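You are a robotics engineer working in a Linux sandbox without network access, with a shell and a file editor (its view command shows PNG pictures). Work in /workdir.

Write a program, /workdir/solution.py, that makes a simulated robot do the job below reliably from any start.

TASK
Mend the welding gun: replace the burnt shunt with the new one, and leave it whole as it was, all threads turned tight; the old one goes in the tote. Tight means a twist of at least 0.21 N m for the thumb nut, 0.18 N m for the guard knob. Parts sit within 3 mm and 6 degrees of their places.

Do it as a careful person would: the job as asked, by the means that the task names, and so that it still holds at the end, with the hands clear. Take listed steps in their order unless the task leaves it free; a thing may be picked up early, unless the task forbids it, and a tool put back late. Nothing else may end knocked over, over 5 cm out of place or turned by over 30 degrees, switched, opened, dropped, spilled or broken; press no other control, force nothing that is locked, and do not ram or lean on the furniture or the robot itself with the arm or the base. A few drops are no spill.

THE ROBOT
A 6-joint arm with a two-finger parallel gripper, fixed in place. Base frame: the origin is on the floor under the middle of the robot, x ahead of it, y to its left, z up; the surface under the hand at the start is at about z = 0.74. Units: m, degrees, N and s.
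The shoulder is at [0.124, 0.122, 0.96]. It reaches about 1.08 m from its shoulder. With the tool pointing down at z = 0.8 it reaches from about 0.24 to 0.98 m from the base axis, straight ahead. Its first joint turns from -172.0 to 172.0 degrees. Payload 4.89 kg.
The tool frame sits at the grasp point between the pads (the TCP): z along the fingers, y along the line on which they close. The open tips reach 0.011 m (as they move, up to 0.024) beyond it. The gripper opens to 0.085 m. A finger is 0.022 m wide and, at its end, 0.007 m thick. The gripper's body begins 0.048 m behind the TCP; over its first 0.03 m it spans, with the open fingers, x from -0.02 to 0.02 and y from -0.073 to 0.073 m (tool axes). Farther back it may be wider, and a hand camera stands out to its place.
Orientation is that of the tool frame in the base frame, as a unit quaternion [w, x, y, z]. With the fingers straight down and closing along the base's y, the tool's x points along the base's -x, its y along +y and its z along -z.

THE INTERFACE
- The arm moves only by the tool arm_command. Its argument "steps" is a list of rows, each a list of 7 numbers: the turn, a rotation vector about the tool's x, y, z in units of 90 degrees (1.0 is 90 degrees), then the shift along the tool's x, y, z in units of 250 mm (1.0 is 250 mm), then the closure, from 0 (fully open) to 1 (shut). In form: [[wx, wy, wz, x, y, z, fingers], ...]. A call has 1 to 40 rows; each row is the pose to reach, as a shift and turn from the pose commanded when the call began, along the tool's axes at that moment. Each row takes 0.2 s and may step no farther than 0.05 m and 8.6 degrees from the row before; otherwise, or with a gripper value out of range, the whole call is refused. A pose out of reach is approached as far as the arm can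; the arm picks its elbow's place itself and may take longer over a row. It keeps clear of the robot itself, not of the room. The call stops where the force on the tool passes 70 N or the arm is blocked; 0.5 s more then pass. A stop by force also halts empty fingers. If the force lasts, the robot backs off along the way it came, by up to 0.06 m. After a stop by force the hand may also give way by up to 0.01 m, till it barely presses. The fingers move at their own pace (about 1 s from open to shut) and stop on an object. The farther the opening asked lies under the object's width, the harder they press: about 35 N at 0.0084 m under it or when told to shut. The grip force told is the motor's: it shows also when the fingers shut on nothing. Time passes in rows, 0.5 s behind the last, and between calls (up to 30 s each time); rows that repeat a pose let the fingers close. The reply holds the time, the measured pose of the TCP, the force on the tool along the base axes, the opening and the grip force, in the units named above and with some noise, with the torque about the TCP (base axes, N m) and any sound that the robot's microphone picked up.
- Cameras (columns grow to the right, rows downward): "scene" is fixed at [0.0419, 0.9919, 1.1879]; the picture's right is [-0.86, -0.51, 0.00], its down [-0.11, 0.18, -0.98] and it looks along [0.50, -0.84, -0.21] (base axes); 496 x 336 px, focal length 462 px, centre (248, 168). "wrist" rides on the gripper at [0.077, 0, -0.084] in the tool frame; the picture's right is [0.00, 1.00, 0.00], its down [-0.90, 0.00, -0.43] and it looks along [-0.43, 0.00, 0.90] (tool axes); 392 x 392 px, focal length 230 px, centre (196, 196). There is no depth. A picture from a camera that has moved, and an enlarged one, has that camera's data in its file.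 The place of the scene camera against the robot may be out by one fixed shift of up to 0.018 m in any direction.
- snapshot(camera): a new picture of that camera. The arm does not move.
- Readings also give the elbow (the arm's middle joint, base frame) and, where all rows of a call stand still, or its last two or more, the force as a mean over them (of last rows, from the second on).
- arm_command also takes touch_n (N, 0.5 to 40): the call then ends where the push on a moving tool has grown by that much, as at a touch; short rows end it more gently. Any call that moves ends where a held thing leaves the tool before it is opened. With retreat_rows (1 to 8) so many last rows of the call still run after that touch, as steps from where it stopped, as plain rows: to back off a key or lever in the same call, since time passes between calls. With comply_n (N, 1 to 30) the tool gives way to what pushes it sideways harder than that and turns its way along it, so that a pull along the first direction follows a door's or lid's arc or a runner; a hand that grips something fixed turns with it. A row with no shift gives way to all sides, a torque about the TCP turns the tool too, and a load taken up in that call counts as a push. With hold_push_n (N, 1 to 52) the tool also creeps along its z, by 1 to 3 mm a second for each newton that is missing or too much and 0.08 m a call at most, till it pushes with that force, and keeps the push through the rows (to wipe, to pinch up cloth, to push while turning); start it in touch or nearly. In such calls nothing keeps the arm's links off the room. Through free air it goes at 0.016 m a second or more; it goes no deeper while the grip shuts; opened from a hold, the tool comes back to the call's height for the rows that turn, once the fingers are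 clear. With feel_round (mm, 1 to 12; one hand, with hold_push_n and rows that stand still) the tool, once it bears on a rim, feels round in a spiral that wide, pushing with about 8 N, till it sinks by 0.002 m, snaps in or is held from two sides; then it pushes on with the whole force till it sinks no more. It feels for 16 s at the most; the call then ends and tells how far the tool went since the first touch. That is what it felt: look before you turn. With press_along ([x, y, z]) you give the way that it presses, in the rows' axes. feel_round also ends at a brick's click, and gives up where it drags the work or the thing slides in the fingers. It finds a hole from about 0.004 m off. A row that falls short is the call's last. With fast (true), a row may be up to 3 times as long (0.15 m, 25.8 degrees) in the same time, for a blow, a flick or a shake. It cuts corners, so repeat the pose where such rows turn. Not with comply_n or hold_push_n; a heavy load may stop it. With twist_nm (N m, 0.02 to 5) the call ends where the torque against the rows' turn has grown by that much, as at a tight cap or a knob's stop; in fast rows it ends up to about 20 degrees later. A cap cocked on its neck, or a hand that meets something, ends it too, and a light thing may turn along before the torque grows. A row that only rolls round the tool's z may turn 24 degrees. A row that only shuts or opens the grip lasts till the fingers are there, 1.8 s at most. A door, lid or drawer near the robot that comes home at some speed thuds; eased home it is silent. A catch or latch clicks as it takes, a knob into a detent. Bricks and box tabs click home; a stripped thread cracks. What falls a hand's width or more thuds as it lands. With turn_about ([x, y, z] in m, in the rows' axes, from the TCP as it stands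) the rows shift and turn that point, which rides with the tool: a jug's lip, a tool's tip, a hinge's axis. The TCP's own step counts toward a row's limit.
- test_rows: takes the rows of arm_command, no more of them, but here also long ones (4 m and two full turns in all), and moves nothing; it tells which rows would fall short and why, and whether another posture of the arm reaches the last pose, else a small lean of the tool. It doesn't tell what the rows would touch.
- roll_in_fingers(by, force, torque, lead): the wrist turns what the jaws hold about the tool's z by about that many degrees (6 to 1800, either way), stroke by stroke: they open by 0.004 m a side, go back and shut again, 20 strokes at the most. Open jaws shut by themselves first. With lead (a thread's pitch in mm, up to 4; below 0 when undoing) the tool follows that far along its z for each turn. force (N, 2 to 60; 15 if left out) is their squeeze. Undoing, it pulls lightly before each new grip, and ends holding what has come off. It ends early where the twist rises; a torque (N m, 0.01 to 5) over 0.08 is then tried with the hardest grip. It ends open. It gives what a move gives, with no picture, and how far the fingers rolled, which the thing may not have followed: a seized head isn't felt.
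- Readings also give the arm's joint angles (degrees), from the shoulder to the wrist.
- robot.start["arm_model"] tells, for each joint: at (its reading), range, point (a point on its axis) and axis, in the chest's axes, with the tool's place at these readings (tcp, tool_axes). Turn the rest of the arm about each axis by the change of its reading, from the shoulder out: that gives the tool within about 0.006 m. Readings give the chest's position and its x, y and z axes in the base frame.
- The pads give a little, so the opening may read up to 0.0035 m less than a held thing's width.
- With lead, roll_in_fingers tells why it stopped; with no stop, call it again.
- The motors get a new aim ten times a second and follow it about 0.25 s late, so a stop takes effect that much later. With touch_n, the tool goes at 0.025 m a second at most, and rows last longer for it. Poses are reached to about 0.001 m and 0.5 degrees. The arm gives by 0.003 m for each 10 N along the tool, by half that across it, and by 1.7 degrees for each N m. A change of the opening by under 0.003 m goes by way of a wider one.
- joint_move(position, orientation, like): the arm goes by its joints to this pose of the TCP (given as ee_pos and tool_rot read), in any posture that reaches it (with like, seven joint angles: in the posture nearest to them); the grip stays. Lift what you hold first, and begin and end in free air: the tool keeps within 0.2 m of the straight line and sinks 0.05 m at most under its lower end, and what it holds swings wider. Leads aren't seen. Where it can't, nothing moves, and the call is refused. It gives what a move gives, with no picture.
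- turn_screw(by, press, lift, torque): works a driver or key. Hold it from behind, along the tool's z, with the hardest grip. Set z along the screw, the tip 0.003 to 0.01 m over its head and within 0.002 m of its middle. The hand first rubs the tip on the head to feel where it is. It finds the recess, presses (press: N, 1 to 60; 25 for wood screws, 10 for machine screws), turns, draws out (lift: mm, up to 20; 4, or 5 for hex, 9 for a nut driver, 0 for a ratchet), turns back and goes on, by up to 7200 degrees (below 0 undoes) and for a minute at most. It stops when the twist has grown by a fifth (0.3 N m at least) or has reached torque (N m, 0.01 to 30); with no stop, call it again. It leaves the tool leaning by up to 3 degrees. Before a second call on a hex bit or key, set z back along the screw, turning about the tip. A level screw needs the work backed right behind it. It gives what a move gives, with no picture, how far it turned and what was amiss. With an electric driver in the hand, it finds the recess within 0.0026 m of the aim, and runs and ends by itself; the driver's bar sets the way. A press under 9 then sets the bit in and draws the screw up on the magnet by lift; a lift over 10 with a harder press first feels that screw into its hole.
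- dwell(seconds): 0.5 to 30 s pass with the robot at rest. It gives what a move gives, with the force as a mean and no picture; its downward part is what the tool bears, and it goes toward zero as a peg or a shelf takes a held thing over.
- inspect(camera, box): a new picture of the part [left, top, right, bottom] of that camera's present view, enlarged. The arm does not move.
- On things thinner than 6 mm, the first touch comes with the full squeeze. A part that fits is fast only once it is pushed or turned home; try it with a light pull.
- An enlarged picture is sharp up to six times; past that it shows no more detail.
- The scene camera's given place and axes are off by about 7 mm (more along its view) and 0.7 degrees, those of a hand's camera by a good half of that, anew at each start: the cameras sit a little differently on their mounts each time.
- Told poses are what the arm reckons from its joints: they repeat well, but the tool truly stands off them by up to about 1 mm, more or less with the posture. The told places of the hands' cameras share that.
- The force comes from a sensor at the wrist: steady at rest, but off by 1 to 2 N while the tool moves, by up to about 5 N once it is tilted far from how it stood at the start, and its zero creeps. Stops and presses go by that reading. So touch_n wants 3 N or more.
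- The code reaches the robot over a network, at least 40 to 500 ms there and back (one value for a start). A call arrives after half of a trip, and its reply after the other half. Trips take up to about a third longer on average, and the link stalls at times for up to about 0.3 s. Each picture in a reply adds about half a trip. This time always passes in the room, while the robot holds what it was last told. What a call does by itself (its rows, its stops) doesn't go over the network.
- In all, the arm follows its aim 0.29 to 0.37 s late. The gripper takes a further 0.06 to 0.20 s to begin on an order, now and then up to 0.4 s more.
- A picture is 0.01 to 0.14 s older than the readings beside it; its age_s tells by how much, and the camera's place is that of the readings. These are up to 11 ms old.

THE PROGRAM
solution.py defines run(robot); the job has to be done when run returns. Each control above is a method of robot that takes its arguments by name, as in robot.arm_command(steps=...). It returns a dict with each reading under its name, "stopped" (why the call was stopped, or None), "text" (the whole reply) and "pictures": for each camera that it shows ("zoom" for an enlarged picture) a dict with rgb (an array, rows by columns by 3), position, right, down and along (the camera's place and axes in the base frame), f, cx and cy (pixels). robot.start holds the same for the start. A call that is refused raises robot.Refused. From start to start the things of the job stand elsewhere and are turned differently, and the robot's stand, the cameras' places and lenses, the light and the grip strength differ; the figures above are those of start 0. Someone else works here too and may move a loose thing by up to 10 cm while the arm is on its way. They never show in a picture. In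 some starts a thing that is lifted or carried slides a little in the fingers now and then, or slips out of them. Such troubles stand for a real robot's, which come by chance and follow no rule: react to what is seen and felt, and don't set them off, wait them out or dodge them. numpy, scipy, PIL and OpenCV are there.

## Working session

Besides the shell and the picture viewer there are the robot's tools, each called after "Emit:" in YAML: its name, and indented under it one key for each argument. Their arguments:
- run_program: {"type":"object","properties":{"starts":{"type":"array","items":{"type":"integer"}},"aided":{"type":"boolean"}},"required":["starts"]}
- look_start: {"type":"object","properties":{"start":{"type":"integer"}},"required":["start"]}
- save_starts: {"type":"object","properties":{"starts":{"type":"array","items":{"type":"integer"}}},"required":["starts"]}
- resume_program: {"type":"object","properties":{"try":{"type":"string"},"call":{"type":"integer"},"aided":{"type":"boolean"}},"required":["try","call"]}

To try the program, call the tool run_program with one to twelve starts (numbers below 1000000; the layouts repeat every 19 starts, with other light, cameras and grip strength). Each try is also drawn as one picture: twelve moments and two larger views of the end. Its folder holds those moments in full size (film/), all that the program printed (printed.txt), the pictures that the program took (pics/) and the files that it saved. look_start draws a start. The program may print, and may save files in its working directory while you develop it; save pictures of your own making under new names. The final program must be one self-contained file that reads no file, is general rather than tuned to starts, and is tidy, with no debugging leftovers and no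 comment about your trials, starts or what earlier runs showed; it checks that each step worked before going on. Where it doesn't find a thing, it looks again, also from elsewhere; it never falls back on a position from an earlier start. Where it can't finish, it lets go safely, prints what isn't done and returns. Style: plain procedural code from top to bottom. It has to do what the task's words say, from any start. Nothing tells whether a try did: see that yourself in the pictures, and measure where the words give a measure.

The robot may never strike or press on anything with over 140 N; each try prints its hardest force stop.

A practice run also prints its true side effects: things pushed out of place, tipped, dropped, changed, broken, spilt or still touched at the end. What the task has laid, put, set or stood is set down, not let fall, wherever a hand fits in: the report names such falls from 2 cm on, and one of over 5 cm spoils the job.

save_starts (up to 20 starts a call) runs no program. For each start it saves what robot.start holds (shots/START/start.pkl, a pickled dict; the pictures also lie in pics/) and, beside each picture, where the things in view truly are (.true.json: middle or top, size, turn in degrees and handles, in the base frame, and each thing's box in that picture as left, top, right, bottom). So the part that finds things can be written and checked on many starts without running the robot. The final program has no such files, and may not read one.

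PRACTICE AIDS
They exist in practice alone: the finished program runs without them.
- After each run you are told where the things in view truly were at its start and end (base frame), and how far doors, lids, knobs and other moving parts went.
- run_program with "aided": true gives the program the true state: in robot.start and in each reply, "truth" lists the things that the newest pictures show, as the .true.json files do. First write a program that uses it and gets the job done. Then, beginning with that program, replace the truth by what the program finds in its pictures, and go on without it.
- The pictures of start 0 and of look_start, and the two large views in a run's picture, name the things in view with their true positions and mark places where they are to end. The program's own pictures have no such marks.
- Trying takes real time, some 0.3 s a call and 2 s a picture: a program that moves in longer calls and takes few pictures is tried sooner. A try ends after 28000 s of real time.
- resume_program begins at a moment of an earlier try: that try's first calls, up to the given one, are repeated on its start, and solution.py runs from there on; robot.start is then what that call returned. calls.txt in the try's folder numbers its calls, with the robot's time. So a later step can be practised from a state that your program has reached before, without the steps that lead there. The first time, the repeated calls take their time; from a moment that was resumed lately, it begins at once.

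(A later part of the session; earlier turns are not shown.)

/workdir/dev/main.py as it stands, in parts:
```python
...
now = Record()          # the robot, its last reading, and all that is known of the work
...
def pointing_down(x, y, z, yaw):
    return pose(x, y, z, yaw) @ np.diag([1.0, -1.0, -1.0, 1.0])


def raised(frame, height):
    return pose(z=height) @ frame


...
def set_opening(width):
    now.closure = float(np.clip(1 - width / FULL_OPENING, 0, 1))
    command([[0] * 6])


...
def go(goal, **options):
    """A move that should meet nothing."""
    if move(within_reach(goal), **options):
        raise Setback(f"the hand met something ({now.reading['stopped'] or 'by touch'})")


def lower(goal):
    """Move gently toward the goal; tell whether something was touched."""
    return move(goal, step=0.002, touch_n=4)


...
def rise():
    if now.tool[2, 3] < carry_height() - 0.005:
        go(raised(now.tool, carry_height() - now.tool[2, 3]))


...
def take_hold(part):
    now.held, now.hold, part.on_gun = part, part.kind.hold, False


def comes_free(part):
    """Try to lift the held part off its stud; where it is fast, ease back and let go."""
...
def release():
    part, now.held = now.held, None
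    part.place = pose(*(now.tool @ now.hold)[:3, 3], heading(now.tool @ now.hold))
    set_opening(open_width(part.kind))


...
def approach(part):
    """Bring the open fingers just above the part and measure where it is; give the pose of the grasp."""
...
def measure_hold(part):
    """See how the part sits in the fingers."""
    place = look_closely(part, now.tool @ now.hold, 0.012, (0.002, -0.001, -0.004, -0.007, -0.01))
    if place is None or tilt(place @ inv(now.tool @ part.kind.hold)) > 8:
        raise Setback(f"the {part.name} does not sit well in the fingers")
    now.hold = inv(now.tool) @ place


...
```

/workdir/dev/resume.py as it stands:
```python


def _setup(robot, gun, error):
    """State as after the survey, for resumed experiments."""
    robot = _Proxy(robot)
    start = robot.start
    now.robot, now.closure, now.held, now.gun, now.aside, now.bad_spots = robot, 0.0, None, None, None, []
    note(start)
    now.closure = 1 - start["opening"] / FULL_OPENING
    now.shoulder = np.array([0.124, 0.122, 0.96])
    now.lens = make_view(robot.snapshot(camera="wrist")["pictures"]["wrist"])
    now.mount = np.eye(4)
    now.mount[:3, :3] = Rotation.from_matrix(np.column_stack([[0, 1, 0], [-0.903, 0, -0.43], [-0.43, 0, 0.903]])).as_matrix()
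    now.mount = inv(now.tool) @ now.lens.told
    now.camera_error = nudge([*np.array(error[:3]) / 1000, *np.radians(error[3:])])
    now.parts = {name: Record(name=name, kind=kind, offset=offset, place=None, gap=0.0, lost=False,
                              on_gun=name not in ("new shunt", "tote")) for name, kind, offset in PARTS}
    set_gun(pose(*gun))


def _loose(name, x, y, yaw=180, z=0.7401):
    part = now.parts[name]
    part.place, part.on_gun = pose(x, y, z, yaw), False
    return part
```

Emit:
resume_program:
  try: "016_start0"
  call: 211
  aided: true

```text
start 0: the program ran to its end; ended at 689 s after 81 calls; force stops 0; side effects: none; picture: runs/017_start0/film.png
truly, at the start (base frame, m): new shunt middle [0.738, 0.238, 0.761], turned 24.0 degrees; pressure washer middle [0.545, 0.0, 0.821], turned -90.0 degrees; shunt guard middle [0.61, 0.0, 0.844], turned -90.0 degrees; guard knob middle [0.61, -0.052, 0.872], turned -90.0 degrees; burnt shunt middle [0.61, 0.0, 0.831], turned -90.0 degrees; tote top [0.665, -0.395, 0.744], turned -85.0 degrees
truly, at the end (base frame, m): new shunt middle [0.738, 0.238, 0.761], turned 24.0 degrees; pressure washer middle [0.42, -0.235, 0.745], turned -85.0 degrees; pressure washer middle [0.675, 0.0, 0.821], turned -90.0 degrees; shunt guard middle [0.52, 0.321, 0.756], turned -90.0 degrees; thumb nut middle [0.42, -0.119, 0.749], turned 14.0 degrees; thumb nut middle [0.421, 0.121, 0.749], turned 13.0 degrees; guard knob middle [0.422, 0.001, 0.751], turned 21.0 degrees; burnt shunt middle [0.61, 0.0, 0.831], turned -90.0 degrees; tote top [0.665, -0.395, 0.744], turned -85.0 degrees; tote middle [0.665, -0.395, 0.757], turned -85.0 degrees
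0.35, 1.25] Tz0.01 o0.0309 
grip 34.6
   #67 t656 arm_6  p[0.4203, -0.2355, 0.7783] h179.5 tl0.3 j7 -50.8 F[-0.01, -0.46, -0.12] Tz-0.01 o0.0309 
   @19 front washer OK r0.012 free=True score0.80 sup1.00 vis0.82 merit1.97 next0.00 at[0.4208, -0.2346, 0.7516] h179.5 tl0.1 err([0.8, 0.4, -0.4], -5.5, 0)
   HOLD front washer [-0.1  0.8  1.2] [-0.3  0.2 -0. ]
[{'name': 'pressure washer', 'centre': [0.42, -0.235, 0.757], 'size': [0.031, 0.029, 0.01], 'yaw': -85.0, 'tilt': 0, 'foot_top_z': [0.752, 0.762]}]
   #69 t661 arm_20  p[0.4202, -0.2355, 0.7782] h179.5 tl0.3 j7 -50.8 F[-0.14, -0.41, 0.02] Tz-0.01 o0.0309 
   @20 front washer OK r0.012 free=True score0.80 sup1.00 vis0.82 merit1.97 next0.00 at[0.4206, -0.2346, 0.7517] h179.6 tl0.1 err([0.6, 0.4, -0.3], -5.4, 0)
   HOLD front washer [-0.1  0.8  1.2] [-0.3  0.2 -0. ]

   #71 t666 arm_20  p[0.4202, -0.2355, 0.7782] h179.5 tl0.3 j7 -50.8 F[-0.01, -0.51, -0.02] Tz0.0 o0.0309 
   @21 front washer OK r0.012 free=True score0.80 sup1.00 vis0.82 merit1.97 next0.00 at[0.4207, -0.2346, 0.7517] h179.6 tl0.1 err([0.7, 0.4, -0.3], -5.4, 0)
   HOLD front washer [-0.1  0.8  1.2] [-0.3  0.2 -0. ]

   #73 t672 arm_20  p[0.4202, -0.2355, 0.7782] h179.5 tl0.3 j7 -50.8 F[-0.19, -0.46, -0.12] Tz-0.01 o0.0309 
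   @22 front washer OK r0.012 free=True score0.80 sup1.00 vis0.82 merit1.97 next0.00 at[0.4207, -0.2346, 0.7517] h179.6 tl0.1 err([0.7, 0.4, -0.3], -5.4, 0)
   HOLD front washer [-0.1  0.8  1.2] [-0.3  0.2 -0.1]

   #75 t677 arm_20  p[0.4202, -0.2355, 0.7782] h179.5 tl0.3 j7 -50.8 F[-0.35, -0.45, -0.35] Tz-0.01 o0.0309 
   @23 front washer OK r0.012 free=True score0.80 sup1.00 vis0.82 merit1.97 next0.00 at[0.4206, -0.2346, 0.7517] h179.6 tl0.1 err([0.6, 0.4, -0.3], -5.4, 0)
   HOLD front washer [-0.1  0.8  1.2] [-0.3  0.2 -0.1]
[{'name': 'pressure washer', 'centre': [0.42, -0.235, 0.757], 'size': [0.031, 0.029, 0.01], 'yaw': -85.0, 'tilt': 0, 'foot_top_z': [0.752, 0.762]}]
   #77 t682 arm_20  p[0.4203, -0.2355, 0.7782] h179.5 tl0.3 j7 -50.8 F[-0.2, -0.78, -0.2] Tz0.0 o0.0309 
   #78 t684 arm_13 {'touch_n': 4} p[0.4204, -0.2356, 0.7664] h179.5 tl0.3 j7 -50.8 F[-0.1, -0.9, 1.1] Tz0.0 o0.0309 stopped in row 9: TOUCH
   #79 t686 arm_4  p[0.4204, -0.2356, 0.7664] h179.5 tl0.3 j7 -50.8 F[-0.13, -0.82, 0.97] Tz0.0 o0.0309 
   #80 t687 arm_1  p[0.4204, -0.2356, 0.7664] h179.5 tl0.3 j7 -50.8 F[-0.21, -0.84, 0.92] Tz0.0 o0.0477 
   #81 t689 arm_3  p[0.4202, -0.2356, 0.7868] h179.5 tl0.3 j7 -50.9 F[-0.26, -0.21, 0.39] Tz-0.01 o0.0477
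```

```bash
cd /workdir; grep -E "===|HOLD|grip|SETBACK|o0\.0 " runs/017_start0/printed.txt | cut -c1-200
```

```text
=== depth 0.0255 width 0.0
grip 35.2
   HOLD front washer [-0.2  0.7  0.6] [ 0.1 -0.   0. ]
   HOLD front washer [-0.2  0.7  0.7] [ 0.1 -0.   0. ]
   HOLD front washer [-0.2  0.7  0.6] [ 0.1 -0.   0. ]
   HOLD front washer [-0.2  0.7  0.6] [ 0.1 -0.   0. ]
   HOLD front washer [-0.2  0.7  0.6] [ 0.1 -0.   0.1]
=== depth 0.024 width 0.0
grip 34.9
   HOLD front washer [-0.4  0.7 -1.4] [-0.   0.1  0. ]
   HOLD front washer [-0.5  0.7 -1.3] [ 0. -0.  0.]
   HOLD front washer [-0.5  0.7 -1.3] [ 0.  -0.1  0. ]
   HOLD front washer [-0.5  0.7 -1.3] [ 0. -0.  0.]
   HOLD front washer [-0.5  0.7 -1.3] [ 0.  -0.1  0. ]
=== depth 0.0255 width 0.027
grip 11.9
   HOLD front washer [ 0.2  0.8 -0.1] [-0.3  0.4 -0. ]
   HOLD front washer [0.1 0.8 0. ] [-0.3  0.4 -0. ]
   HOLD front washer [ 0.2  0.8 -0. ] [-0.3  0.4 -0.1]
   HOLD front washer [0.1 0.8 0. ] [-0.3  0.4 -0.1]
   HOLD front washer [0.1 0.8 0. ] [-0.3  0.4 -0.1]
=== depth 0.0265 width 0.0
grip 34.6
   HOLD front washer [-0.1  0.8  1.2] [-0.3  0.2 -0. ]
   HOLD front washer [-0.1  0.8  1.2] [-0.3  0.2 -0. ]
   HOLD front washer [-0.1  0.8  1.2] [-0.3  0.2 -0. ]
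   HOLD front washer [-0.1  0.8  1.2] [-0.3  0.2 -0.1]
   HOLD front washer [-0.1  0.8  1.2] [-0.3  0.2 -0.1]
```

```bash
cd /workdir; for r in 015 016; do echo $r; grep -B8 "^Done: take" runs/${r}_start0/printed.txt | cut -c1-170 | grep -v "^   @"; done
```

```text
015
   #66 t162 arm_16  p[0.6107, -0.0522, 0.901] h-49.5 tl0.1 j7 -149.9 F[-0.69, -3.79, -1.3] Tz-0.01 o0.0336 
   #67 t164 arm_8 {'touch_n': 15} p[0.6109, -0.0513, 0.9168] h-49.8 tl0.3 j7 -149.6 F[-0.28, -0.37, -0.01] Tz-0.02 o0.0336 
   #68 t169 arm_19  p[0.4205, 0.0012, 0.9181] h179.9 tl0.1 j7 -21.5 F[-0.09, -0.29, 0.12] Tz0.0 o0.0336 
   #69 t176 arm_29 {'touch_n': 8} p[0.4197, 0.0012, 0.788] h179.9 tl0.1 j7 -21.6 F[-0.04, -0.43, 0.44] Tz0.03 o0.0336 
   #70 t178 arm_17 {'touch_n': 4} p[0.4201, 0.0012, 0.7714] h179.9 tl0.1 j7 -21.5 F[0.0, 0.2, 0.8] Tz0.01 o0.0336 stopped in row 12: the force on the tool changed by as m
   #71 t180 arm_4  p[0.42, 0.0012, 0.7714] h179.9 tl0.1 j7 -21.5 F[-0.14, 0.11, 0.54] Tz0.01 o0.0336 
   #72 t182 arm_1  p[0.42, 0.0012, 0.7714] h179.9 tl0.1 j7 -21.5 F[-0.22, 0.08, 0.34] Tz0.01 o0.0504 
   #73 t184 arm_6  p[0.4202, 0.0009, 0.9135] h179.9 tl0.1 j7 -21.6 F[-0.53, 0.03, 0.45] Tz-0.01 o0.0504 
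Done: take off the knob.
--
   #81 t201 arm_9 {'touch_n': 15} p[0.6383, -0.0001, 0.8739] h179.9 tl0.4 j7 -13.2 F[0.0, -0.39, -0.68] Tz-0.01 o0.0561 
   #82 t202 arm_4  p[0.638, 0.0, 0.9175] h179.9 tl0.4 j7 -13.2 F[-0.5, -0.07, -0.56] Tz-0.02 o0.0561 
   #83 t206 arm_10  p[0.368, -0.1378, 0.9174] h-180.0 tl0.2 j7 -47.5 F[-1.08, -0.61, -0.58] Tz0.0 o0.0561 
   #84 t212 arm_28 {'touch_n': 8} p[0.3682, -0.1395, 0.7879] h-180.0 tl0.2 j7 -47.7 F[-0.44, -0.32, -0.21] Tz0.01 o0.0561 
   #85 t215 arm_17 {'touch_n': 4} p[0.3683, -0.1391, 0.7682] h179.5 tl0.2 j7 -47.2 F[-0.5, -0.4, -0.4] Tz0.01 o0.0561 stopped in row 13: the force on the tool changed by 
   #86 t217 arm_4  p[0.3683, -0.1391, 0.768] h179.5 tl0.2 j7 -47.2 F[-0.42, -0.13, -0.42] Tz0.01 o0.0561 
   #87 t218 arm_1  p[0.3683, -0.1391, 0.768] h179.5 tl0.2 j7 -47.2 F[-0.73, -0.15, 0.49] Tz0.0 o0.0732 
   #88 t220 arm_6  p[0.3683, -0.1392, 0.914] h179.5 tl0.2 j7 -47.1 F[-0.84, 0.25, 0.6] Tz-0.02 o0.0732 
Done: take off the guard.
--
   #126 t322 arm_8 {'touch_n': 15} p[0.5453, 0.001, 0.8829] h-46.4 tl0.2 j7 -149.4 F[-0.14, -0.49, -0.25] Tz-0.01 o0.03 
   #127 t323 arm_3  p[0.5452, 0.0009, 0.9163] h-46.4 tl0.2 j7 -149.4 F[-0.78, -0.2, 0.28] Tz-0.01 o0.03 
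   #128 t328 arm_19  p[0.4203, 0.1203, 0.9165] h-179.9 tl0.5 j7 -2.5 F[-0.4, -0.49, -0.15] Tz0.0 o0.03 
   #129 t335 arm_29 {'touch_n': 8} p[0.4212, 0.1203, 0.7865] h179.7 tl0.3 j7 -1.7 F[-0.12, -0.41, 0.12] Tz0.02 o0.03 
   #130 t338 arm_17 {'touch_n': 4} p[0.4208, 0.121, 0.7697] h179.7 tl0.3 j7 -1.6 F[-0.3, 0.0, 1.5] Tz0.01 o0.03 stopped in row 11: the force on the tool changed by as muc
   #131 t340 arm_4  p[0.4208, 0.121, 0.7697] h179.7 tl0.3 j7 -1.6 F[-0.25, -0.2, 0.61] Tz0.01 o0.03 
   #132 t341 arm_1  p[0.4209, 0.1211, 0.7697] h179.5 tl0.4 j7 -1.4 F[-0.46, -0.39, 0.73] Tz0.02 o0.0468 
   #133 t343 arm_6  p[0.4205, 0.1205, 0.9141] h179.5 tl0.4 j7 -1.5 F[-1.21, -0.49, 0.66] Tz0.0 o0.0468 
Done: take off the front nut.
--
Trying again: the rear nut found no level place to stand.
   #175 t458 arm_5  p[0.3201, 0.0409, 0.9167] h-179.9 tl0.2 j7 -21.7 F[-1.13, 0.55, 0.21] Tz-0.01 o0.03 
   #176 t461 arm_8  p[0.4211, 0.241, 0.9174] h179.5 tl0.3 j7 16.2 F[0.06, 0.73, 0.02] Tz-0.01 o0.03 
   #177 t468 arm_29 {'touch_n': 8} p[0.4202, 0.2409, 0.786] h-179.9 tl0.2 j7 15.7 F[-0.23, -0.13, 0.09] Tz0.01 o0.03 
   #178 t471 arm_16 {'touch_n': 4} p[0.4204, 0.2408, 0.7702] h-179.9 tl0.3 j7 15.5 F[-0.3, -0.1, 0.5] Tz0.0 o0.03 stopped in row 10: the force on the tool changed by as m
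   #179 t472 arm_4  p[0.4204, 0.2408, 0.7702] h-179.9 tl0.3 j7 15.5 F[-0.35, -0.11, 0.61] Tz0.0 o0.03 
   #180 t474 arm_1  p[0.4204, 0.2408, 0.7702] h-179.9 tl0.3 j7 15.5 F[-0.37, 0.0, 0.77] Tz0.0 o0.0468 
   #181 t476 arm_6  p[0.4206, 0.2407, 0.9142] h-179.9 tl0.3 j7 15.5 F[-0.55, -0.21, 0.49] Tz-0.01 o0.0468 
Done: take off the rear nut.
016
   #71 t164 arm_10 {'touch_n': 6} p[0.6104, -0.0515, 0.9115] h-49.9 tl0.1 j7 -149.5 F[-0.19, -0.26, -0.13] Tz-0.01 o0.0333 
   #72 t165 arm_3  p[0.6104, -0.0515, 0.918] h-49.9 tl0.1 j7 -149.5 F[-0.11, -0.59, 0.07] Tz-0.03 o0.0333 
   #73 t170 arm_19  p[0.4202, 0.0007, 0.9186] h-179.8 tl0.4 j7 -21.9 F[-0.15, -0.19, 0.01] Tz-0.01 o0.0333 
   #74 t176 arm_29 {'touch_n': 8} p[0.4206, 0.0008, 0.7887] h179.8 tl0.1 j7 -21.4 F[-0.19, -0.2, 0.35] Tz0.01 o0.0333 
   #75 t180 arm_17 {'touch_n': 4} p[0.4213, 0.0007, 0.7684] h179.8 tl0.1 j7 -21.4 F[-0.3, 0.1, 1.6] Tz0.0 o0.0333 stopped in row 13: TOUCH
   #76 t181 arm_4  p[0.4213, 0.0007, 0.7684] h179.8 tl0.1 j7 -21.4 F[-0.25, -0.13, 0.69] Tz0.01 o0.0333 
   #77 t183 arm_1  p[0.4213, 0.0007, 0.7684] h179.8 tl0.1 j7 -21.4 F[-0.19, -0.2, 0.51] Tz0.0 o0.0504 
   #78 t185 arm_6  p[0.4208, 0.0009, 0.9142] h179.8 tl0.1 j7 -21.4 F[-0.73, -0.18, 0.47] Tz-0.02 o0.0504 
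Done: take off the knob.
--
   #86 t203 arm_12 {'touch_n': 15} p[0.6393, 0.0006, 0.8738] h-179.9 tl0.2 j7 -13.5 F[-0.28, -0.41, -1.04] Tz-0.02 o0.0561 
   #87 t204 arm_4  p[0.6386, 0.0006, 0.9185] h-179.9 tl0.2 j7 -13.5 F[-0.59, -0.11, -0.57] Tz-0.01 o0.0561 
   #88 t208 arm_11  p[0.5486, 0.3203, 0.9182] h-179.9 tl0.3 j7 19.8 F[-0.37, 0.04, -0.38] Tz0.01 o0.0561 
   #89 t214 arm_29 {'touch_n': 8} p[0.5493, 0.3208, 0.7885] h-179.9 tl0.4 j7 20.0 F[-0.31, -0.3, -0.35] Tz0.02 o0.0561 
   #90 t217 arm_17 {'touch_n': 4} p[0.5489, 0.3208, 0.7689] h179.7 tl0.2 j7 20.3 F[-0.8, 0.1, 0.8] Tz0.02 o0.0561 stopped in row 13: TOUCH
   #91 t219 arm_4  p[0.5489, 0.3208, 0.7688] h179.8 tl0.1 j7 20.3 F[-0.59, -0.22, 0.69] Tz0.0 o0.0561 
   #92 t220 arm_1  p[0.5489, 0.3209, 0.7688] h179.8 tl0.1 j7 20.3 F[-0.37, -0.05, 0.72] Tz0.0 o0.0732 
   #93 t222 arm_6  p[0.5491, 0.32, 0.9143] h179.8 tl0.1 j7 20.2 F[-0.79, -0.6, 0.64] Tz0.0 o0.0732 
Done: take off the guard.
--
   #133 t318 arm_11 {'touch_n': 6} p[0.5448, 0.0004, 0.8771] h-46.2 tl0.1 j7 -149.8 F[-0.51, -0.28, -0.62] Tz-0.02 o0.03 
   #134 t320 arm_3  p[0.5453, 0.0007, 0.9169] h-46.2 tl0.1 j7 -149.7 F[-1.03, -0.08, -0.01] Tz0.01 o0.03 
   #135 t325 arm_19  p[0.4203, -0.1191, 0.9165] h180.0 tl0.3 j7 -38.8 F[-0.48, -0.58, -0.05] Tz0.02 o0.03 
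   #136 t331 arm_28 {'touch_n': 8} p[0.4209, -0.1189, 0.7869] h180.0 tl0.3 j7 -39.0 F[-0.5, -0.76, 0.0] Tz0.01 o0.03 
   #137 t334 arm_17 {'touch_n': 4} p[0.4203, -0.1193, 0.7666] h180.0 tl0.3 j7 -39.2 F[-0.4, -0.2, 1.1] Tz0.02 o0.03 stopped in row 13: TOUCH
   #138 t336 arm_4  p[0.4203, -0.1193, 0.7666] h180.0 tl0.3 j7 -39.2 F[-0.59, -0.09, 0.95] Tz0.02 o0.0297 
   #139 t338 arm_1  p[0.4203, -0.1193, 0.7666] h180.0 tl0.3 j7 -39.2 F[-0.36, -0.06, 0.96] Tz0.01 o0.0468 
   #140 t340 arm_6  p[0.4202, -0.1189, 0.9142] h180.0 tl0.3 j7 -39.1 F[-1.18, -0.3, 0.74] Tz-0.02 o0.0468 
Done: take off the front nut.
--
   #178 t432 arm_11 {'touch_n': 6} p[0.6753, 0.0005, 0.8769] h-42.5 tl0.1 j7 -150.1 F[-0.19, 0.09, -0.28] Tz-0.01 o0.03 
   #179 t434 arm_3  p[0.6752, 0.0006, 0.917] h-42.5 tl0.1 j7 -150.1 F[-0.71, 0.1, 0.14] Tz-0.01 o0.03 
   #180 t439 arm_20  p[0.4205, 0.1208, 0.9168] h-179.8 tl0.2 j7 -2.3 F[-0.54, -0.22, -0.51] Tz0.0 o0.03 
   #181 t446 arm_29 {'touch_n': 8} p[0.4211, 0.1207, 0.7866] h179.8 tl0.3 j7 -2.0 F[0.09, 0.28, 0.04] Tz0.01 o0.03 
   #182 t449 arm_17 {'touch_n': 4} p[0.4202, 0.1208, 0.7666] h179.8 tl0.3 j7 -1.9 F[-0.5, 0.0, 1.8] Tz0.01 o0.03 stopped in row 13: TOUCH
   #183 t450 arm_4  p[0.4203, 0.1208, 0.7666] h179.7 tl0.3 j7 -1.7 F[-0.21, -0.24, 0.62] Tz0.01 o0.03 
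   #184 t452 arm_1  p[0.4203, 0.1208, 0.7666] h179.7 tl0.3 j7 -1.7 F[-0.19, -0.3, 0.52] Tz0.01 o0.0468 
   #185 t454 arm_6  p[0.4195, 0.1204, 0.9143] h179.8 tl0.3 j7 -1.8 F[-0.95, -0.07, 0.73] Tz-0.01 o0.0468 
Done: take off the rear nut.
--
   #204 t497 arm_11 {'touch_n': 4} p[0.4197, -0.2387, 0.7658] h179.9 tl0.1 j7 -51.6 F[0.17, -0.27, 0.68] Tz0.0 o0.0477 
   #205 t498 arm_1  p[0.4197, -0.2387, 0.7659] h179.9 tl0.2 j7 -51.6 F[0.16, -0.02, 0.78] Tz0.0 o0.0309 
   #206 t500 arm_6  p[0.4198, -0.2388, 0.915] h179.9 tl0.1 j7 -51.6 F[-0.47, 0.43, 0.4] Tz0.0 o0.0309 
   #207 t507 arm_28 {'touch_n': 8} p[0.4205, -0.2393, 0.7862] h179.9 tl0.2 j7 -51.6 F[0.0, 0.17, 0.31] Tz0.02 o0.0309 
   #208 t510 arm_17 {'touch_n': 4} p[0.4204, -0.2397, 0.7661] h179.9 tl0.4 j7 -51.3 F[-0.3, 0.1, 1.3] Tz0.01 o0.0309 stopped in row 13: TOUCH
   #209 t512 arm_4  p[0.4204, -0.2397, 0.7661] h179.9 tl0.5 j7 -51.3 F[-0.18, 0.04, 1.11] Tz0.01 o0.0309 
   #210 t514 arm_1  p[0.4204, -0.2397, 0.7661] h179.9 tl0.5 j7 -51.3 F[-0.06, -0.18, 1.03] Tz0.01 o0.048 
   #211 t516 arm_6  p[0.4198, -0.2399, 0.9142] h179.9 tl0.5 j7 -51.4 F[-0.42, 0.34, 0.82] Tz-0.03 o0.048 
Done: take off the front washer.
```

```bash
cd /workdir; for d in runs/012_*; do echo $d; grep -v "^   #" $d/printed.txt | cut -c1-200 | tail -12; done 2>/dev/null | head -150
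```

```text
runs/012_start1
down t31.9 | p[0.158, 0.6879, 0.7931] | q[-0.002, -0.448, 0.894, -0.001] | F[0.0, 0.1, 0.2] | T[0.0, 0.01, 0.01] | o0.0485 | grip_F0.1
grip t33.3 | p[0.158, 0.6879, 0.7934] | q[-0.001, -0.448, 0.894, -0.001] | F[-0.6, -1.7, 1.9] | mF[0.08, -0.28, 0.47] | T[0.16, -0.18, -0.04] | o0.0318 | grip_F40.8
h0 t 34.3 o 0.0318 None (array([-0.9,  0. , 32. ]), np.float64(0.0), 0)
h1 t 36.1 o 0.0318 None (array([-0.6, -0.1, 32.2]), np.float64(0.0), 0)
h2 t 38.9 o 0.0318 None (array([-0.7, -0. , 31.7]), np.float64(0.0), 0)
h3 t 41.6 o 0.0318 None (array([ 0.1, -0.5, 31.6]), np.float64(0.0), 0)
h4 t 43.4 o 0.0318 None (array([-1. , -0.1, 32.3]), np.float64(0.0), 0)
tote t53.4 | p[0.7422, 0.2772, 0.9305] | q[0.001, 0.114, 0.993, 0.001] | F[-0.6, 0.0, 0.7] | T[0.01, -0.08, -0.01] | o0.0851 | grip_F0.0
runs/012_start10
down t37.9 | p[0.7154, -0.2831, 0.7932] | q[0.001, 0.18, 0.984, -0.003] | F[0.0, -0.3, -0.4] | T[0.06, -0.01, 0.02] | o0.0484 | grip_F0.0
grip t40.1 | p[0.7155, -0.2832, 0.7931] | q[-0.001, 0.181, 0.984, 0.0] | F[0.3, -0.3, 0.6] | mF[0.27, -0.19, -0.12] | T[0.04, 0.02, 0.01] | o0.0 | grip_F34.9
h0 t 41.5 o 0.0 None (array([-42.7, -74.1,  58.7]), np.float64(-4.0), 0)
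h1 t 44.0 o 0.0 None (array([-43.1, -75.3, 189.5]), np.float64(-4.0), 0)
h2 t 47.3 o 0.0 None (array([-64.7, 254.1, 189.7]), np.float64(20.0), 0)
h3 t 50.6 o 0.0 None (array([-43.1, -74.7, 188.3]), np.float64(-4.0), 0)
h4 t 53.0 o 0.0 None (array([-41.8, -74.1,  58.8]), np.float64(-4.0), 0)
tote t66.7 | p[0.2932, -0.8483, 0.9309] | q[0.0, 0.987, 0.163, -0.001] | F[0.4, 0.0, 0.1] | T[0.01, 0.07, -0.01] | o0.085 | grip_F0.0
runs/012_start15
down t32.4 | p[0.5995, 0.2967, 0.8039] | q[-0.001, -0.128, 0.992, 0.003] | F[-0.7, -1.2, 2.2] | T[0.16, 0.01, 0.06] | o0.0484 | grip_F0.0 | stopped in row 3: touch
grip t34.0 | p[0.5995, 0.297, 0.804] | q[-0.001, -0.128, 0.992, -0.002] | F[-0.1, -0.4, 0.3] | mF[0.08, -0.28, 0.55] | T[-0.01, 0.03, 0.02] | o0.032 | grip_F35.9
h0 t 35.0 o 0.032 None (array([ 0.4, -0.3, 42.6]), np.float64(1.0), 1)
h1 t 36.8 o 0.032 None (array([ 1.2,  0.5, 42.4]), np.float64(1.0), 0)
h2 t 39.3 o 0.032 None (array([ 1. , -0.1, 42.4]), np.float64(0.0), 0)
h3 t 41.7 o 0.032 None (array([ 1.1, -0.2, 42.4]), np.float64(1.0), 0)
h4 t 43.5 o 0.032 None (array([ 0.6,  0.2, 42.8]), np.float64(1.0), 0)
tote t54.0 | p[0.2962, 0.7482, 0.9306] | q[0.001, 0.93, -0.367, 0.0] | F[0.6, -0.6, 0.5] | T[0.11, 0.07, 0.0] | o0.0852 | grip_F0.1
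runs/012_start17
down t30.9 | p[0.4238, 0.2585, 0.7926] | q[0.0, -0.327, 0.945, -0.001] | F[-0.2, 0.9, -0.6] | T[-0.13, -0.05, -0.01] | o0.0483 | grip_F0.1
grip t32.5 | p[0.4237, 0.2586, 0.7926] | q[0.001, -0.323, 0.946, -0.001] | F[-0.6, 0.3, -1.1] | mF[-0.34, 0.23, -0.31] | T[0.04, -0.18, 0.03] | o0.0318 | grip_F42.0
h0 t 33.6 o 0.0318 None (array([ 0.1,  0.1, 31.1]), np.float64(0.0), 1)
h1 t 35.5 o 0.0318 None (array([ 0.9, -0.2, 31. ]), np.float64(0.0), 0)
h2 t 38.6 o 0.0318 None (array([ 0.2, -0.1, 30.8]), np.float64(0.0), 0)
h3 t 41.7 o 0.0318 None (array([ 0.6, -0.2, 31.3]), np.float64(0.0), 0)
h4 t 43.5 o 0.0318 None (array([ 0.3,  0.3, 31.5]), np.float64(0.0), 0)
tote t54.5 | p[0.7904, -0.3739, 0.9299] | q[-0.003, 0.818, 0.575, -0.001] | F[-0.8, 0.5, -1.0] | T[-0.07, -0.13, 0.01] | o0.0851 | grip_F0.0
runs/012_start18
down t33.5 | p[0.6938, 0.4178, 0.7933] | q[-0.001, -0.226, 0.974, -0.002] | F[-0.2, 0.2, -0.3] | T[-0.02, -0.03, 0.01] | o0.0484 | grip_F0.1
grip t35.2 | p[0.6937, 0.4177, 0.7931] | q[0.0, -0.226, 0.974, 0.0] | F[-1.5, -0.9, 1.7] | mF[-0.47, 0.42, 0.12] | T[0.01, 0.27, 0.04] | o0.0319 | grip_F36.9
h0 t 36.4 o 0.0319 None (array([ 0.1, -0.7, 31.4]), np.float64(0.0), 0)
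h1 t 38.3 o 0.0319 None (array([-0.2, -0.3, 31.4]), np.float64(0.0), 0)
h2 t 41.5 o 0.0319 None (array([ 0.6,  0.1, 32.4]), np.float64(0.0), 0)
h3 t 44.6 o 0.0319 None (array([-0.3, -1.1, 31. ]), np.float64(0.0), 0)
h4 t 46.6 o 0.0319 None (array([ 0.2, -0.2, 31.6]), np.float64(0.0), 0)
tote t58.4 | p[0.9439, -0.1745, 0.9329] | q[0.005, 0.775, 0.632, 0.003] | F[0.3, 0.7, -0.9] | T[-0.09, 0.03, 0.01] | o0.0851 | grip_F0.1 | out of reach, approached as far as the arm can: row 4 (row 4:
runs/012_start3
down t41.5 | p[0.6826, 0.1116, 0.7931] | q[0.001, 0.02, 1.0, -0.001] | F[0.1, 0.0, 0.2] | T[0.01, 0.0, 0.02] | o0.0484 | grip_F0.0
grip t44.3 | p[0.6825, 0.1116, 0.7933] | q[0.001, 0.019, 1.0, -0.001] | F[-0.5, 0.2, 0.7] | mF[-0.21, -0.06, 0.83] | T[-0.03, -0.25, 0.02] | o0.032 | grip_F37.7
h0 t 45.9 o 0.032 None (array([-0.4, -0.2, 31.8]), np.float64(0.0), 0)
h1 t 48.8 o 0.032 None (array([-0.9, -0.1, 31.9]), np.float64(0.0), 1)
h2 t 52.4 o 0.032 None (array([-0.6, -0. , 31.6]), np.float64(0.0), 0)
h3 t 55.8 o 0.032 None (array([-0.7,  0.1, 31.9]), np.float64(0.0), 0)
h4 t 58.7 o 0.032 None (array([-0.8,  0.1, 31.5]), np.float64(0.0), 0)
tote t72.8 | p[0.7875, -0.4695, 0.9302] | q[0.003, 0.861, 0.508, 0.001] | F[0.3, 0.6, -0.3] | T[-0.1, 0.04, 0.0] | o0.085 | grip_F0.1
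runs/012_start4
down t32.8 | p[0.5224, 0.3169, 0.8065] | q[0.002, 0.037, 0.999, -0.002] | F[-0.3, 0.7, 1.1] | T[-0.04, -0.05, 0.02] | o0.048 | grip_F0.0 | stopped in row 3: touch
grip t34.6 | p[0.5223, 0.3168, 0.8069] | q[0.002, 0.037, 0.999, -0.001] | F[-0.1, -0.4, 1.0] | mF[-0.3, 0.1, 1.16] | T[0.0, -0.04, 0.01] | o0.0 | grip_F30.5
h0 t 35.8 o 0.0 None (array([-0.6, -4.2, 58.5]), np.float64(2.0), 0)
h1 t 37.9 o 0.0 None (array([ 1.000e-01, -1.900e+00,  1.889e+02]), np.float64(2.0), 0)
h2 t 40.4 o 0.0 None (array([ 88.4, 212.8, 190.2]), np.float64(-2.0), 0)
h3 t 42.9 o 0.0 None (array([  0. ,  -2.2, 188.1]), np.float64(2.0), 0)
h4 t 44.9 o 0.0 None (array([-1.3, -2.3, 58.7]), np.float64(2.0), 0)
tote t54.8 | p[0.6801, -0.2784, 0.9325] | q[0.002, 0.755, 0.655, -0.002] | F[0.0, 0.4, 0.7] | T[-0.06, -0.01, 0.0] | o0.0848 | grip_F0.1
runs/012_start5
down t37.8 | p[0.175, 0.5237, 0.793] | q[-0.001, 0.789, -0.615, -0.001] | F[-0.4, 0.0, -0.2] | T[-0.01, -0.06, 0.01] | o0.0483 | grip_F0.1
grip t40.0 | p[0.175, 0.5237, 0.7933] | q[-0.001, 0.789, -0.615, -0.001] | F[-0.3, 0.9, 0.1] | mF[-0.11, 0.26, 0.36] | T[-0.13, -0.02, 0.01] | o0.0318 | grip_F40.4
h0 t 41.3 o 0.0318 None (array([ 0.7, -0.1, 31.8]), np.float64(0.0), 1)
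h1 t 43.6 o 0.0318 None (array([ 0.3,  0.4, 32.6]), np.float64(0.0), 0)
h2 t 46.9 o 0.0318 None (array([ 0.1, -0.4, 32.2]), np.float64(0.0), 1)
h3 t 50.0 o 0.0318 None (array([-0.5,  0.1, 31.7]), np.float64(0.0), 1)
h4 t 52.4 o 0.0318 None (array([ 0.7, -0. , 36.1]), np.float64(0.0), 0)
tote t64.2 | p[0.6753, 0.4149, 0.9303] | q[0.003, 0.155, 0.988, 0.0] | F[-0.3, 0.3, 0.0] | T[-0.05, -0.04, 0.0] | o0.0851 | grip_F0.0
runs/012_start6
down t31.6 | p[0.645, 0.1831, 0.7925] | q[0.001, -0.01, 1.0, 0.001] | F[-0.3, -0.8, 0.3] | T[0.12, -0.05, 0.02] | o0.0484 | grip_F0.1
grip t33.2 | p[0.6449, 0.1831, 0.7927] | q[0.001, -0.01, 1.0, 0.001] | F[-1.6, -0.5, 5.9] | mF[-0.15, -0.48, 0.49] | T[0.13, 0.33, -0.01] | o0.032 | grip_F37.2
h0 t 34.3 o 0.032 None (array([-0.4,  0.3, 31.2]), np.float64(0.0), 0)
h1 t 36.2 o 0.032 None (array([-0.6, -0.2, 31.7]), np.float64(0.0), 0)
h2 t 38.5 o 0.032 None (array([-0.5,  0.6, 31. ]), np.float64(0.0), 0)
h3 t 40.7 o 0.032 None (array([ 0.1,  0.5, 31.5]), np.float64(0.0), 1)
h4 t 42.5 o 0.032 None (array([-0.5,  0.3, 31.1]), np.float64(0.0), 0)
tote t53.2 | p[0.8076, -0.2952, 0.9303] | q[0.0, 0.863, 0.506, 0.001] | F[-0.6, 0.2, -0.8] | T[-0.03, -0.09, 0.01] | o0.0852 | grip_F0.0
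runs/012_start9
down t35.9 | p[0.4056, 0.8207, 0.7925] | q[-0.001, -0.644, 0.765, 0.001] | F[0.0, -0.4, -0.2] | T[0.05, -0.01, -0.01] | o0.0484 | grip_F0.1
grip t38.6 | p[0.4061, 0.8208, 0.7925] | q[0.002, -0.644, 0.765, 0.0] | F[-0.8, -0.4, -0.6] | mF[0.05, -0.24, -0.27] | T[0.1, -0.08, 0.01] | o0.032 | grip_F34.9
h0 t 39.9 o 0.032 None (array([ 0.6, -1.3, 31. ]), np.float64(0.0), 0)
h1 t 42.9 o 0.032 None (array([ 0.7, -0.6, 30.6]), np.float64(0.0), 0)
h2 t 46.1 o 0.032 None (array([-0.1, -0.2, 30.4]), np.float64(0.0), 0)
h3 t 49.4 o 0.032 None (array([ 0.9, -0.7, 30.8]), np.float64(0.0), 1)
h4 t 51.6 o 0.032 None (array([ 0.4, -1. , 30.4]), np.float64(0.0), 0)
tote t63.7 | p[0.8063, 0.333, 0.9306] | q[-0.002, 0.524, 0.852, 0.002] | F[0.1, 0.2, -0.9] | T[-0.04, 0.0, -0.04] | o0.0851 | grip_F0.0
```

```bash
cd /workdir/dev && cat > exp1.py <<'EOF'

def run(robot):
    _setup(robot, (0.6104, 0.0006, 0.7401, -0.04), [6.4, 1.4, -0.5, 0.27, -0.13, -0.3])
    _loose("new shunt", 0.739, 0.239, -66); _loose("tote", 0.664, -0.392, -84.4); _loose("guard", 0.52, 0.321)
    _loose("knob", 0.422, 0); _loose("front nut", 0.42, -0.119); _loose("rear nut", 0.421, 0.121)
    w = _loose("front washer", 0.4204, -0.2397)
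    try:
        for depth, width, height in [(0.0255, 0.0, 0.012), (0.0255, 0.0, 0.15), (0.024, 0.0, 0.15), (0.0255, 0.026, 0.15)]:
            print("=== depth", depth, "width", width, "height", height)
            try:
                grasp = approach(w)
                lower(raised(grasp, depth - 0.0255))
                set_opening(width)
                print("grip", now.reading["grip_force"])
                take_hold(w)
                measure_hold(w)
                go(raised(now.tool, height))
                measure_hold(w)
                for k in range(3):
                    for y in (-0.42, -0.22):
                        go(pointing_down(0.42, y, now.tool[2, 3], 180))
                    measure_hold(w)
                go(raised(now.tool, 0.012 - height), step=0.005, touch_n=8)
                measure_hold(w)
                lower(raised(now.tool, -0.02))
                release()
                w.place[2, 3] = 0.7401
                go(raised(now.tool, 0.02))
            except Setback as why:
                print("SETBACK", why)
                now.held = None
                go(raised(now.tool, 0.02))
    finally:
        _pk.dump(_LOG, open("log.pkl", "wb"))
EOF
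cat main.py harness.py resume.py exp1.py > ../solution.py
```

```text
(no output)
```

Emit:
resume_program:
  try: "016_start0"
  call: 211
  aided: true

```text
start 0: the program ran to its end; ended at 672 s after 93 calls; force stops 0; side effects: none; picture: runs/018_start0/film.png
truly, at the start (base frame, m): new shunt middle [0.738, 0.238, 0.761], turned 24.0 degrees; pressure washer middle [0.545, 0.0, 0.821], turned -90.0 degrees; shunt guard middle [0.61, 0.0, 0.844], turned -90.0 degrees; guard knob middle [0.61, -0.052, 0.872], turned -90.0 degrees; burnt shunt middle [0.61, 0.0, 0.831], turned -90.0 degrees; tote top [0.665, -0.395, 0.744], turned -85.0 degrees
truly, at the end (base frame, m): new shunt middle [0.738, 0.238, 0.761], turned 24.0 degrees; pressure washer middle [0.421, -0.219, 0.745], turned -73.0 degrees; pressure washer middle [0.675, 0.0, 0.821], turned -90.0 degrees; shunt guard middle [0.52, 0.321, 0.756], turned -90.0 degrees; thumb nut middle [0.42, -0.119, 0.749], turned 14.0 degrees; thumb nut middle [0.421, 0.121, 0.749], turned 13.0 degrees; guard knob middle [0.422, 0.001, 0.751], turned 21.0 degrees; burnt shunt middle [0.61, 0.0, 0.831], turned -90.0 degrees; tote top [0.665, -0.395, 0.744], turned -85.0 degrees; tote middle [0.665, -0.395, 0.757], turned -85.0 degrees
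rit1.92 next0.00 at[0.4205, -0.2181, 0.7396] h180.0 tl0.2 err([0.5, 0.9, -0.4], -14.0, 0)
   HOLD front washer [-1.1  0.8  0.5] [-0.2 -0.6 -0. ]
   #77 t643 arm_6  p[0.4196, -0.219, 0.9157] h180.0 tl0.4 j7 -49.7 F[-0.73, 0.43, 0.45] Tz-0.01 o0.03 
   @23 front washer OK r0.012 free=True score0.78 sup1.00 vis0.80 merit1.98 next0.00 at[0.4205, -0.218, 0.8896] h-180.0 tl0.1 err([0.5, 1.0, -0.4], -14.0, 0)
   HOLD front washer [-1.   0.8  0.5] [-0.3 -0.4 -0. ]
   #79 t646 arm_8  p[0.4202, -0.4199, 0.9158] h-179.9 tl0.2 j7 -63.4 F[-0.17, -0.59, 0.03] Tz0.0 o0.03 
   #80 t648 arm_7  p[0.4201, -0.2201, 0.916] h180.0 tl0.3 j7 -50.1 F[-0.3, 0.37, -0.26] Tz0.0 o0.03 
   @24 front washer OK r0.012 free=True score0.76 sup1.00 vis0.80 merit1.96 next0.00 at[0.4211, -0.2193, 0.89] h-180.0 tl0.6 err([1.1, 0.7, -0.0], -14.0, 1)
   HOLD front washer [-1.   0.8  0.4] [-0.3 -0.3 -0. ]
   #82 t650 arm_7  p[0.4201, -0.4199, 0.916] h180.0 tl0.3 j7 -63.5 F[-0.05, -0.78, 0.16] Tz0.0 o0.03 
   #83 t652 arm_7  p[0.4199, -0.2201, 0.916] h180.0 tl0.3 j7 -49.8 F[-0.2, 0.13, -0.04] Tz0.0 o0.03 
   @25 front washer OK r0.012 free=True score0.77 sup0.99 vis0.80 merit1.95 next0.00 at[0.4208, -0.2192, 0.8902] h-180.0 tl0.1 err([0.8, 0.8, 0.2], -14.0, 0)
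   HOLD front washer [-1.   0.8  0.4] [-0.3 -0.4 -0.1]
   #85 t655 arm_8  p[0.4198, -0.4201, 0.9154] h180.0 tl0.4 j7 -63.3 F[-0.16, -0.58, -0.15] Tz0.01 o0.03 
   #86 t658 arm_8  p[0.42, -0.2199, 0.916] h180.0 tl0.3 j7 -50.1 F[0.01, -0.24, 0.11] Tz0.0 o0.03 
   @26 front washer OK r0.012 free=True score0.77 sup1.00 vis0.80 merit1.97 next0.00 at[0.4213, -0.2189, 0.8898] h-180.0 tl0.6 err([0.3, 1.1, -0.2], -14.0, 1)
   HOLD front washer [-1.   0.8  0.4] [-0.3 -0.4 -0.1]
   #88 t665 arm_30 {'touch_n': 8} p[0.4202, -0.2194, 0.7784] h180.0 tl0.3 j7 -50.0 F[-0.14, -0.61, 0.16] Tz0.01 o0.03 
   @27 front washer OK r0.012 free=True score0.78 sup1.00 vis0.80 merit1.98 next0.00 at[0.4214, -0.2185, 0.7524] h-179.9 tl0.7 err([0.4, 0.5, -0.6], -13.9, 1)
   HOLD front washer [-1.   0.8  0.5] [-0.2 -0.4 -0.1]
   #90 t668 arm_13 {'touch_n': 4} p[0.4204, -0.2194, 0.7655] h180.0 tl0.3 j7 -50.0 F[-0.1, -0.5, 0.3] Tz0.01 o0.0297 stopped in row 9: TOUCH
   #91 t669 arm_4  p[0.4204, -0.2195, 0.7656] h180.0 tl0.3 j7 -50.0 F[-0.22, -0.34, 0.22] Tz0.0 o0.0297 
   #92 t670 arm_1  p[0.4204, -0.2195, 0.7657] h180.0 tl0.3 j7 -50.0 F[-0.35, -0.27, 0.46] Tz0.0 o0.048 
   #93 t672 arm_3  p[0.4204, -0.2198, 0.7859] h180.0 tl0.3 j7 -50.0 F[-0.28, -0.33, 0.4] Tz-0.03 o0.048
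```

```bash
cd /workdir; grep -E "===|HOLD|grip|SETBACK|o0\.0 " runs/018_start0/printed.txt | cut -c1-250
```

```text
=== depth 0.0255 width 0.0 height 0.012
grip 35.2
   HOLD front washer [-0.1  0.7  0.5] [ 0.1  0.1 -0. ]
   HOLD front washer [-0.2  0.7  0.7] [ 0.1 -0.   0. ]
   HOLD front washer [-0.2  0.7  0.6] [ 0. -0.  0.]
   HOLD front washer [-0.2  0.7  0.6] [ 0. -0.  0.]
   HOLD front washer [-0.2  0.7  0.6] [0.1 0.1 0. ]
   HOLD front washer [-0.2  0.7  0.6] [0. 0. 0.]
=== depth 0.0255 width 0.0 height 0.15
grip 34.5
   HOLD front washer [0.2 0.8 0.7] [-0.1  0.1 -0. ]
   HOLD front washer [0.2 0.8 0.8] [-0.2  0.  -0. ]
   HOLD front washer [0.2 0.8 0.7] [-0.2  0.1  0. ]
   HOLD front washer [0.2 0.8 0.7] [-0.2  0.1 -0. ]
   HOLD front washer [0.2 0.8 0.8] [-0.2  0.1 -0. ]
   HOLD front washer [0.1 0.8 0.8] [-0.1 -0.  -0.1]
=== depth 0.024 width 0.0 height 0.15
grip 34.6
   HOLD front washer [-0.1  0.8 -1.1] [-0.   0.1 -0. ]
   HOLD front washer [-0.2  0.8 -1. ] [-0.1  0.  -0. ]
   HOLD front washer [-0.1  0.7 -1. ] [-0.1  0.  -0. ]
   HOLD front washer [-0.1  0.8 -1. ] [-0.1  0.1 -0. ]
   HOLD front washer [-0.3  0.7 -0.8] [-0.1 -0.1 -0. ]
   HOLD front washer [-0.3  0.7 -0.8] [-0.  -0.1 -0. ]
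=== depth 0.0255 width 0.026 height 0.15
grip 13.4
   HOLD front washer [-1.1  0.8  0.5] [-0.2 -0.6 -0. ]
   HOLD front washer [-1.   0.8  0.5] [-0.3 -0.4 -0. ]
   HOLD front washer [-1.   0.8  0.4] [-0.3 -0.3 -0. ]
   HOLD front washer [-1.   0.8  0.4] [-0.3 -0.4 -0.1]
   HOLD front washer [-1.   0.8  0.4] [-0.3 -0.4 -0.1]
   HOLD front washer [-1.   0.8  0.5] [-0.2 -0.4 -0.1]
```

```bash
cd /workdir/dev && cat > exp1.py <<'EOF'

def run(robot):
    _setup(robot, (0.6104, 0.0006, 0.7401, -0.04), [6.4, 1.4, -0.5, 0.27, -0.13, -0.3])
    _loose("new shunt", 0.739, 0.239, -66); _loose("tote", 0.664, -0.392, -84.4); _loose("guard", 0.52, 0.321)
    _loose("knob", 0.422, 0); _loose("front nut", 0.42, -0.119); _loose("rear nut", 0.421, 0.121)
    _loose("front washer", 0.4204, -0.2397)
    w = now.parts["rear washer"]
    try:
        try:
            grasp = approach(w)
            lower(grasp)
            set_opening(0.0)
            take_hold(w)
            measure_hold(w)
            comes_free(w)
            measure_hold(w)
            rise()
            measure_hold(w)
            for x, y in [(0.6, -0.05), (0.55, -0.1), (0.5, -0.2), (0.45, -0.3), (0.42, -0.4), (0.42, -0.3), (0.42, -0.4), (0.42, -0.3), (0.42, -0.4)]:
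                go(pointing_down(x, y, now.tool[2, 3], 180))
                measure_hold(w)
            go(raised(now.tool, -0.135), step=0.005, touch_n=8)
            measure_hold(w)
        except Setback as why:
            print("SETBACK", why)
    finally:
        _pk.dump(_LOG, open("log.pkl", "wb"))
EOF
cat main.py harness.py resume.py exp1.py > ../solution.py
```

```text
(no output)
```

Emit:
resume_program:
  try: "016_start0"
  call: 211
  aided: true

```text
start 0: the program ran to its end; ended at 561 s after 32 calls; force stops 0; side effects: wg washer1 is still touched; picture: runs/019_start0/film.png
truly, at the start (base frame, m): new shunt middle [0.738, 0.238, 0.761], turned 24.0 degrees; pressure washer middle [0.545, 0.0, 0.821], turned -90.0 degrees; shunt guard middle [0.61, 0.0, 0.844], turned -90.0 degrees; guard knob middle [0.61, -0.052, 0.872], turned -90.0 degrees; burnt shunt middle [0.61, 0.0, 0.831], turned -90.0 degrees; tote top [0.665, -0.395, 0.744], turned -85.0 degrees
truly, at the end (base frame, m): new shunt middle [0.738, 0.238, 0.761], turned 24.0 degrees; pressure washer middle [0.42, -0.24, 0.745], turned -86.0 degrees; pressure washer middle [0.419, -0.401, 0.76], turned -90.0 degrees; shunt guard middle [0.52, 0.321, 0.756], turned -90.0 degrees; thumb nut middle [0.42, -0.119, 0.749], turned 14.0 degrees; thumb nut middle [0.421, 0.121, 0.749], turned 13.0 degrees; guard knob middle [0.422, 0.001, 0.751], turned 21.0 degrees; burnt shunt middle [0.61, 0.0, 0.831], turned -90.0 degrees; tote top [0.665, -0.395, 0.744], turned -85.0 degrees; tote middle [0.665, -0.395, 0.757], turned -85.0 degrees
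t541 arm_5  p[0.5001, -0.2006, 0.9154] h179.9 tl0.2 j7 -40.5 F[-0.48, -0.46, 0.1] Tz0.0 o0.0309 
   @6 rear washer OK r0.012 free=True score0.79 sup0.99 vis0.81 merit1.96 next0.00 at[0.5, -0.1998, 0.8895] h179.8 tl0.1 err([1.0, 0.2, -0.5], -0.2, 0)
   HOLD rear washer [0.4 0.7 0.3] [-0.1 -0.2  0.1]
   #19 t543 arm_5  p[0.4502, -0.3006, 0.9147] h179.9 tl0.2 j7 -53.3 F[-0.42, -0.53, -0.01] Tz-0.01 o0.0309 
   @7 rear washer OK r0.012 free=True score0.81 sup0.98 vis0.81 merit1.97 next0.00 at[0.4502, -0.2995, 0.8887] h179.7 tl0.4 err([1.2, 0.5, -0.3], -0.3, 0)
   HOLD rear washer [0.3 0.7 0.3] [-0.1 -0.4  0.2]
   #21 t545 arm_5  p[0.4202, -0.4, 0.9147] h-179.7 tl0.2 j7 -62.9 F[-0.15, -0.88, -0.02] Tz0.0 o0.0309 
   @8 rear washer OK r0.012 free=True score0.80 sup0.99 vis0.81 merit1.97 next0.00 at[0.4197, -0.399, 0.8889] h-179.8 tl0.3 err([0.7, 1.0, -0.1], -0.8, 0)
   HOLD rear washer [0.4 0.7 0.2] [-0.1 -0.1  0.3]
   #23 t547 arm_5  p[0.4205, -0.3003, 0.9145] h180.0 tl0.2 j7 -56.4 F[-0.17, 0.34, 0.11] Tz0.01 o0.0309 
   @9 rear washer OK r0.012 free=True score0.79 sup0.98 vis0.81 merit1.95 next0.00 at[0.4203, -0.2997, 0.8889] h179.7 tl0.3 err([0.3, 0.3, -0.1], -0.3, 0)
   HOLD rear washer [0.4 0.8 0.2] [-0.2 -0.2  0.3]
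   #25 t550 arm_5  p[0.4195, -0.4002, 0.9144] h180.0 tl0.1 j7 -62.5 F[-0.07, -0.69, 0.27] Tz-0.01 o0.0309 
   @10 rear washer OK r0.012 free=True score0.80 sup0.99 vis0.81 merit1.98 next0.00 at[0.4194, -0.3995, 0.8886] h179.7 tl0.3 err([0.4, 0.5, -0.4], -0.3, 0)
   HOLD rear washer [0.4 0.7 0.2] [-0.2 -0.2  0.2]
   #27 t552 arm_5  p[0.4198, -0.3, 0.9145] h180.0 tl0.2 j7 -56.5 F[-0.28, -0.07, 0.24] Tz0.0 o0.0309 
   @11 rear washer OK r0.012 free=True score0.79 sup0.99 vis0.81 merit1.96 next0.00 at[0.4195, -0.2986, 0.8885] h179.8 tl0.3 err([0.5, 0.4, -0.5], -0.2, 0)
   HOLD rear washer [0.4 0.7 0.2] [-0.2 -0.2  0.2]
   #29 t554 arm_5  p[0.4197, -0.3999, 0.9142] h180.0 tl0.1 j7 -62.4 F[-0.01, -0.77, 0.11] Tz-0.01 o0.0309 
   @12 rear washer OK r0.012 free=True score0.79 sup0.99 vis0.81 merit1.96 next0.00 at[0.4196, -0.3992, 0.8887] h179.8 tl0.3 err([0.6, 0.8, -0.3], -0.2, 0)
   HOLD rear washer [0.4 0.7 0.2] [-0.2 -0.2  0.1]
   #31 t561 arm_30 {'touch_n': 8} p[0.4197, -0.4007, 0.7798] h180.0 tl0.2 j7 -62.5 F[-0.12, -0.23, 0.38] Tz0.01 o0.0309 
   @13 rear washer OK r0.012 free=True score0.80 sup0.99 vis0.81 merit1.97 next0.00 at[0.4195, -0.3997, 0.7539] h179.9 tl0.3 err([0.5, 1.3, -0.1], -0.1, 0)
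   HOLD rear washer [0.4 0.8 0.2] [-0.2 -0.1  0.1]
```

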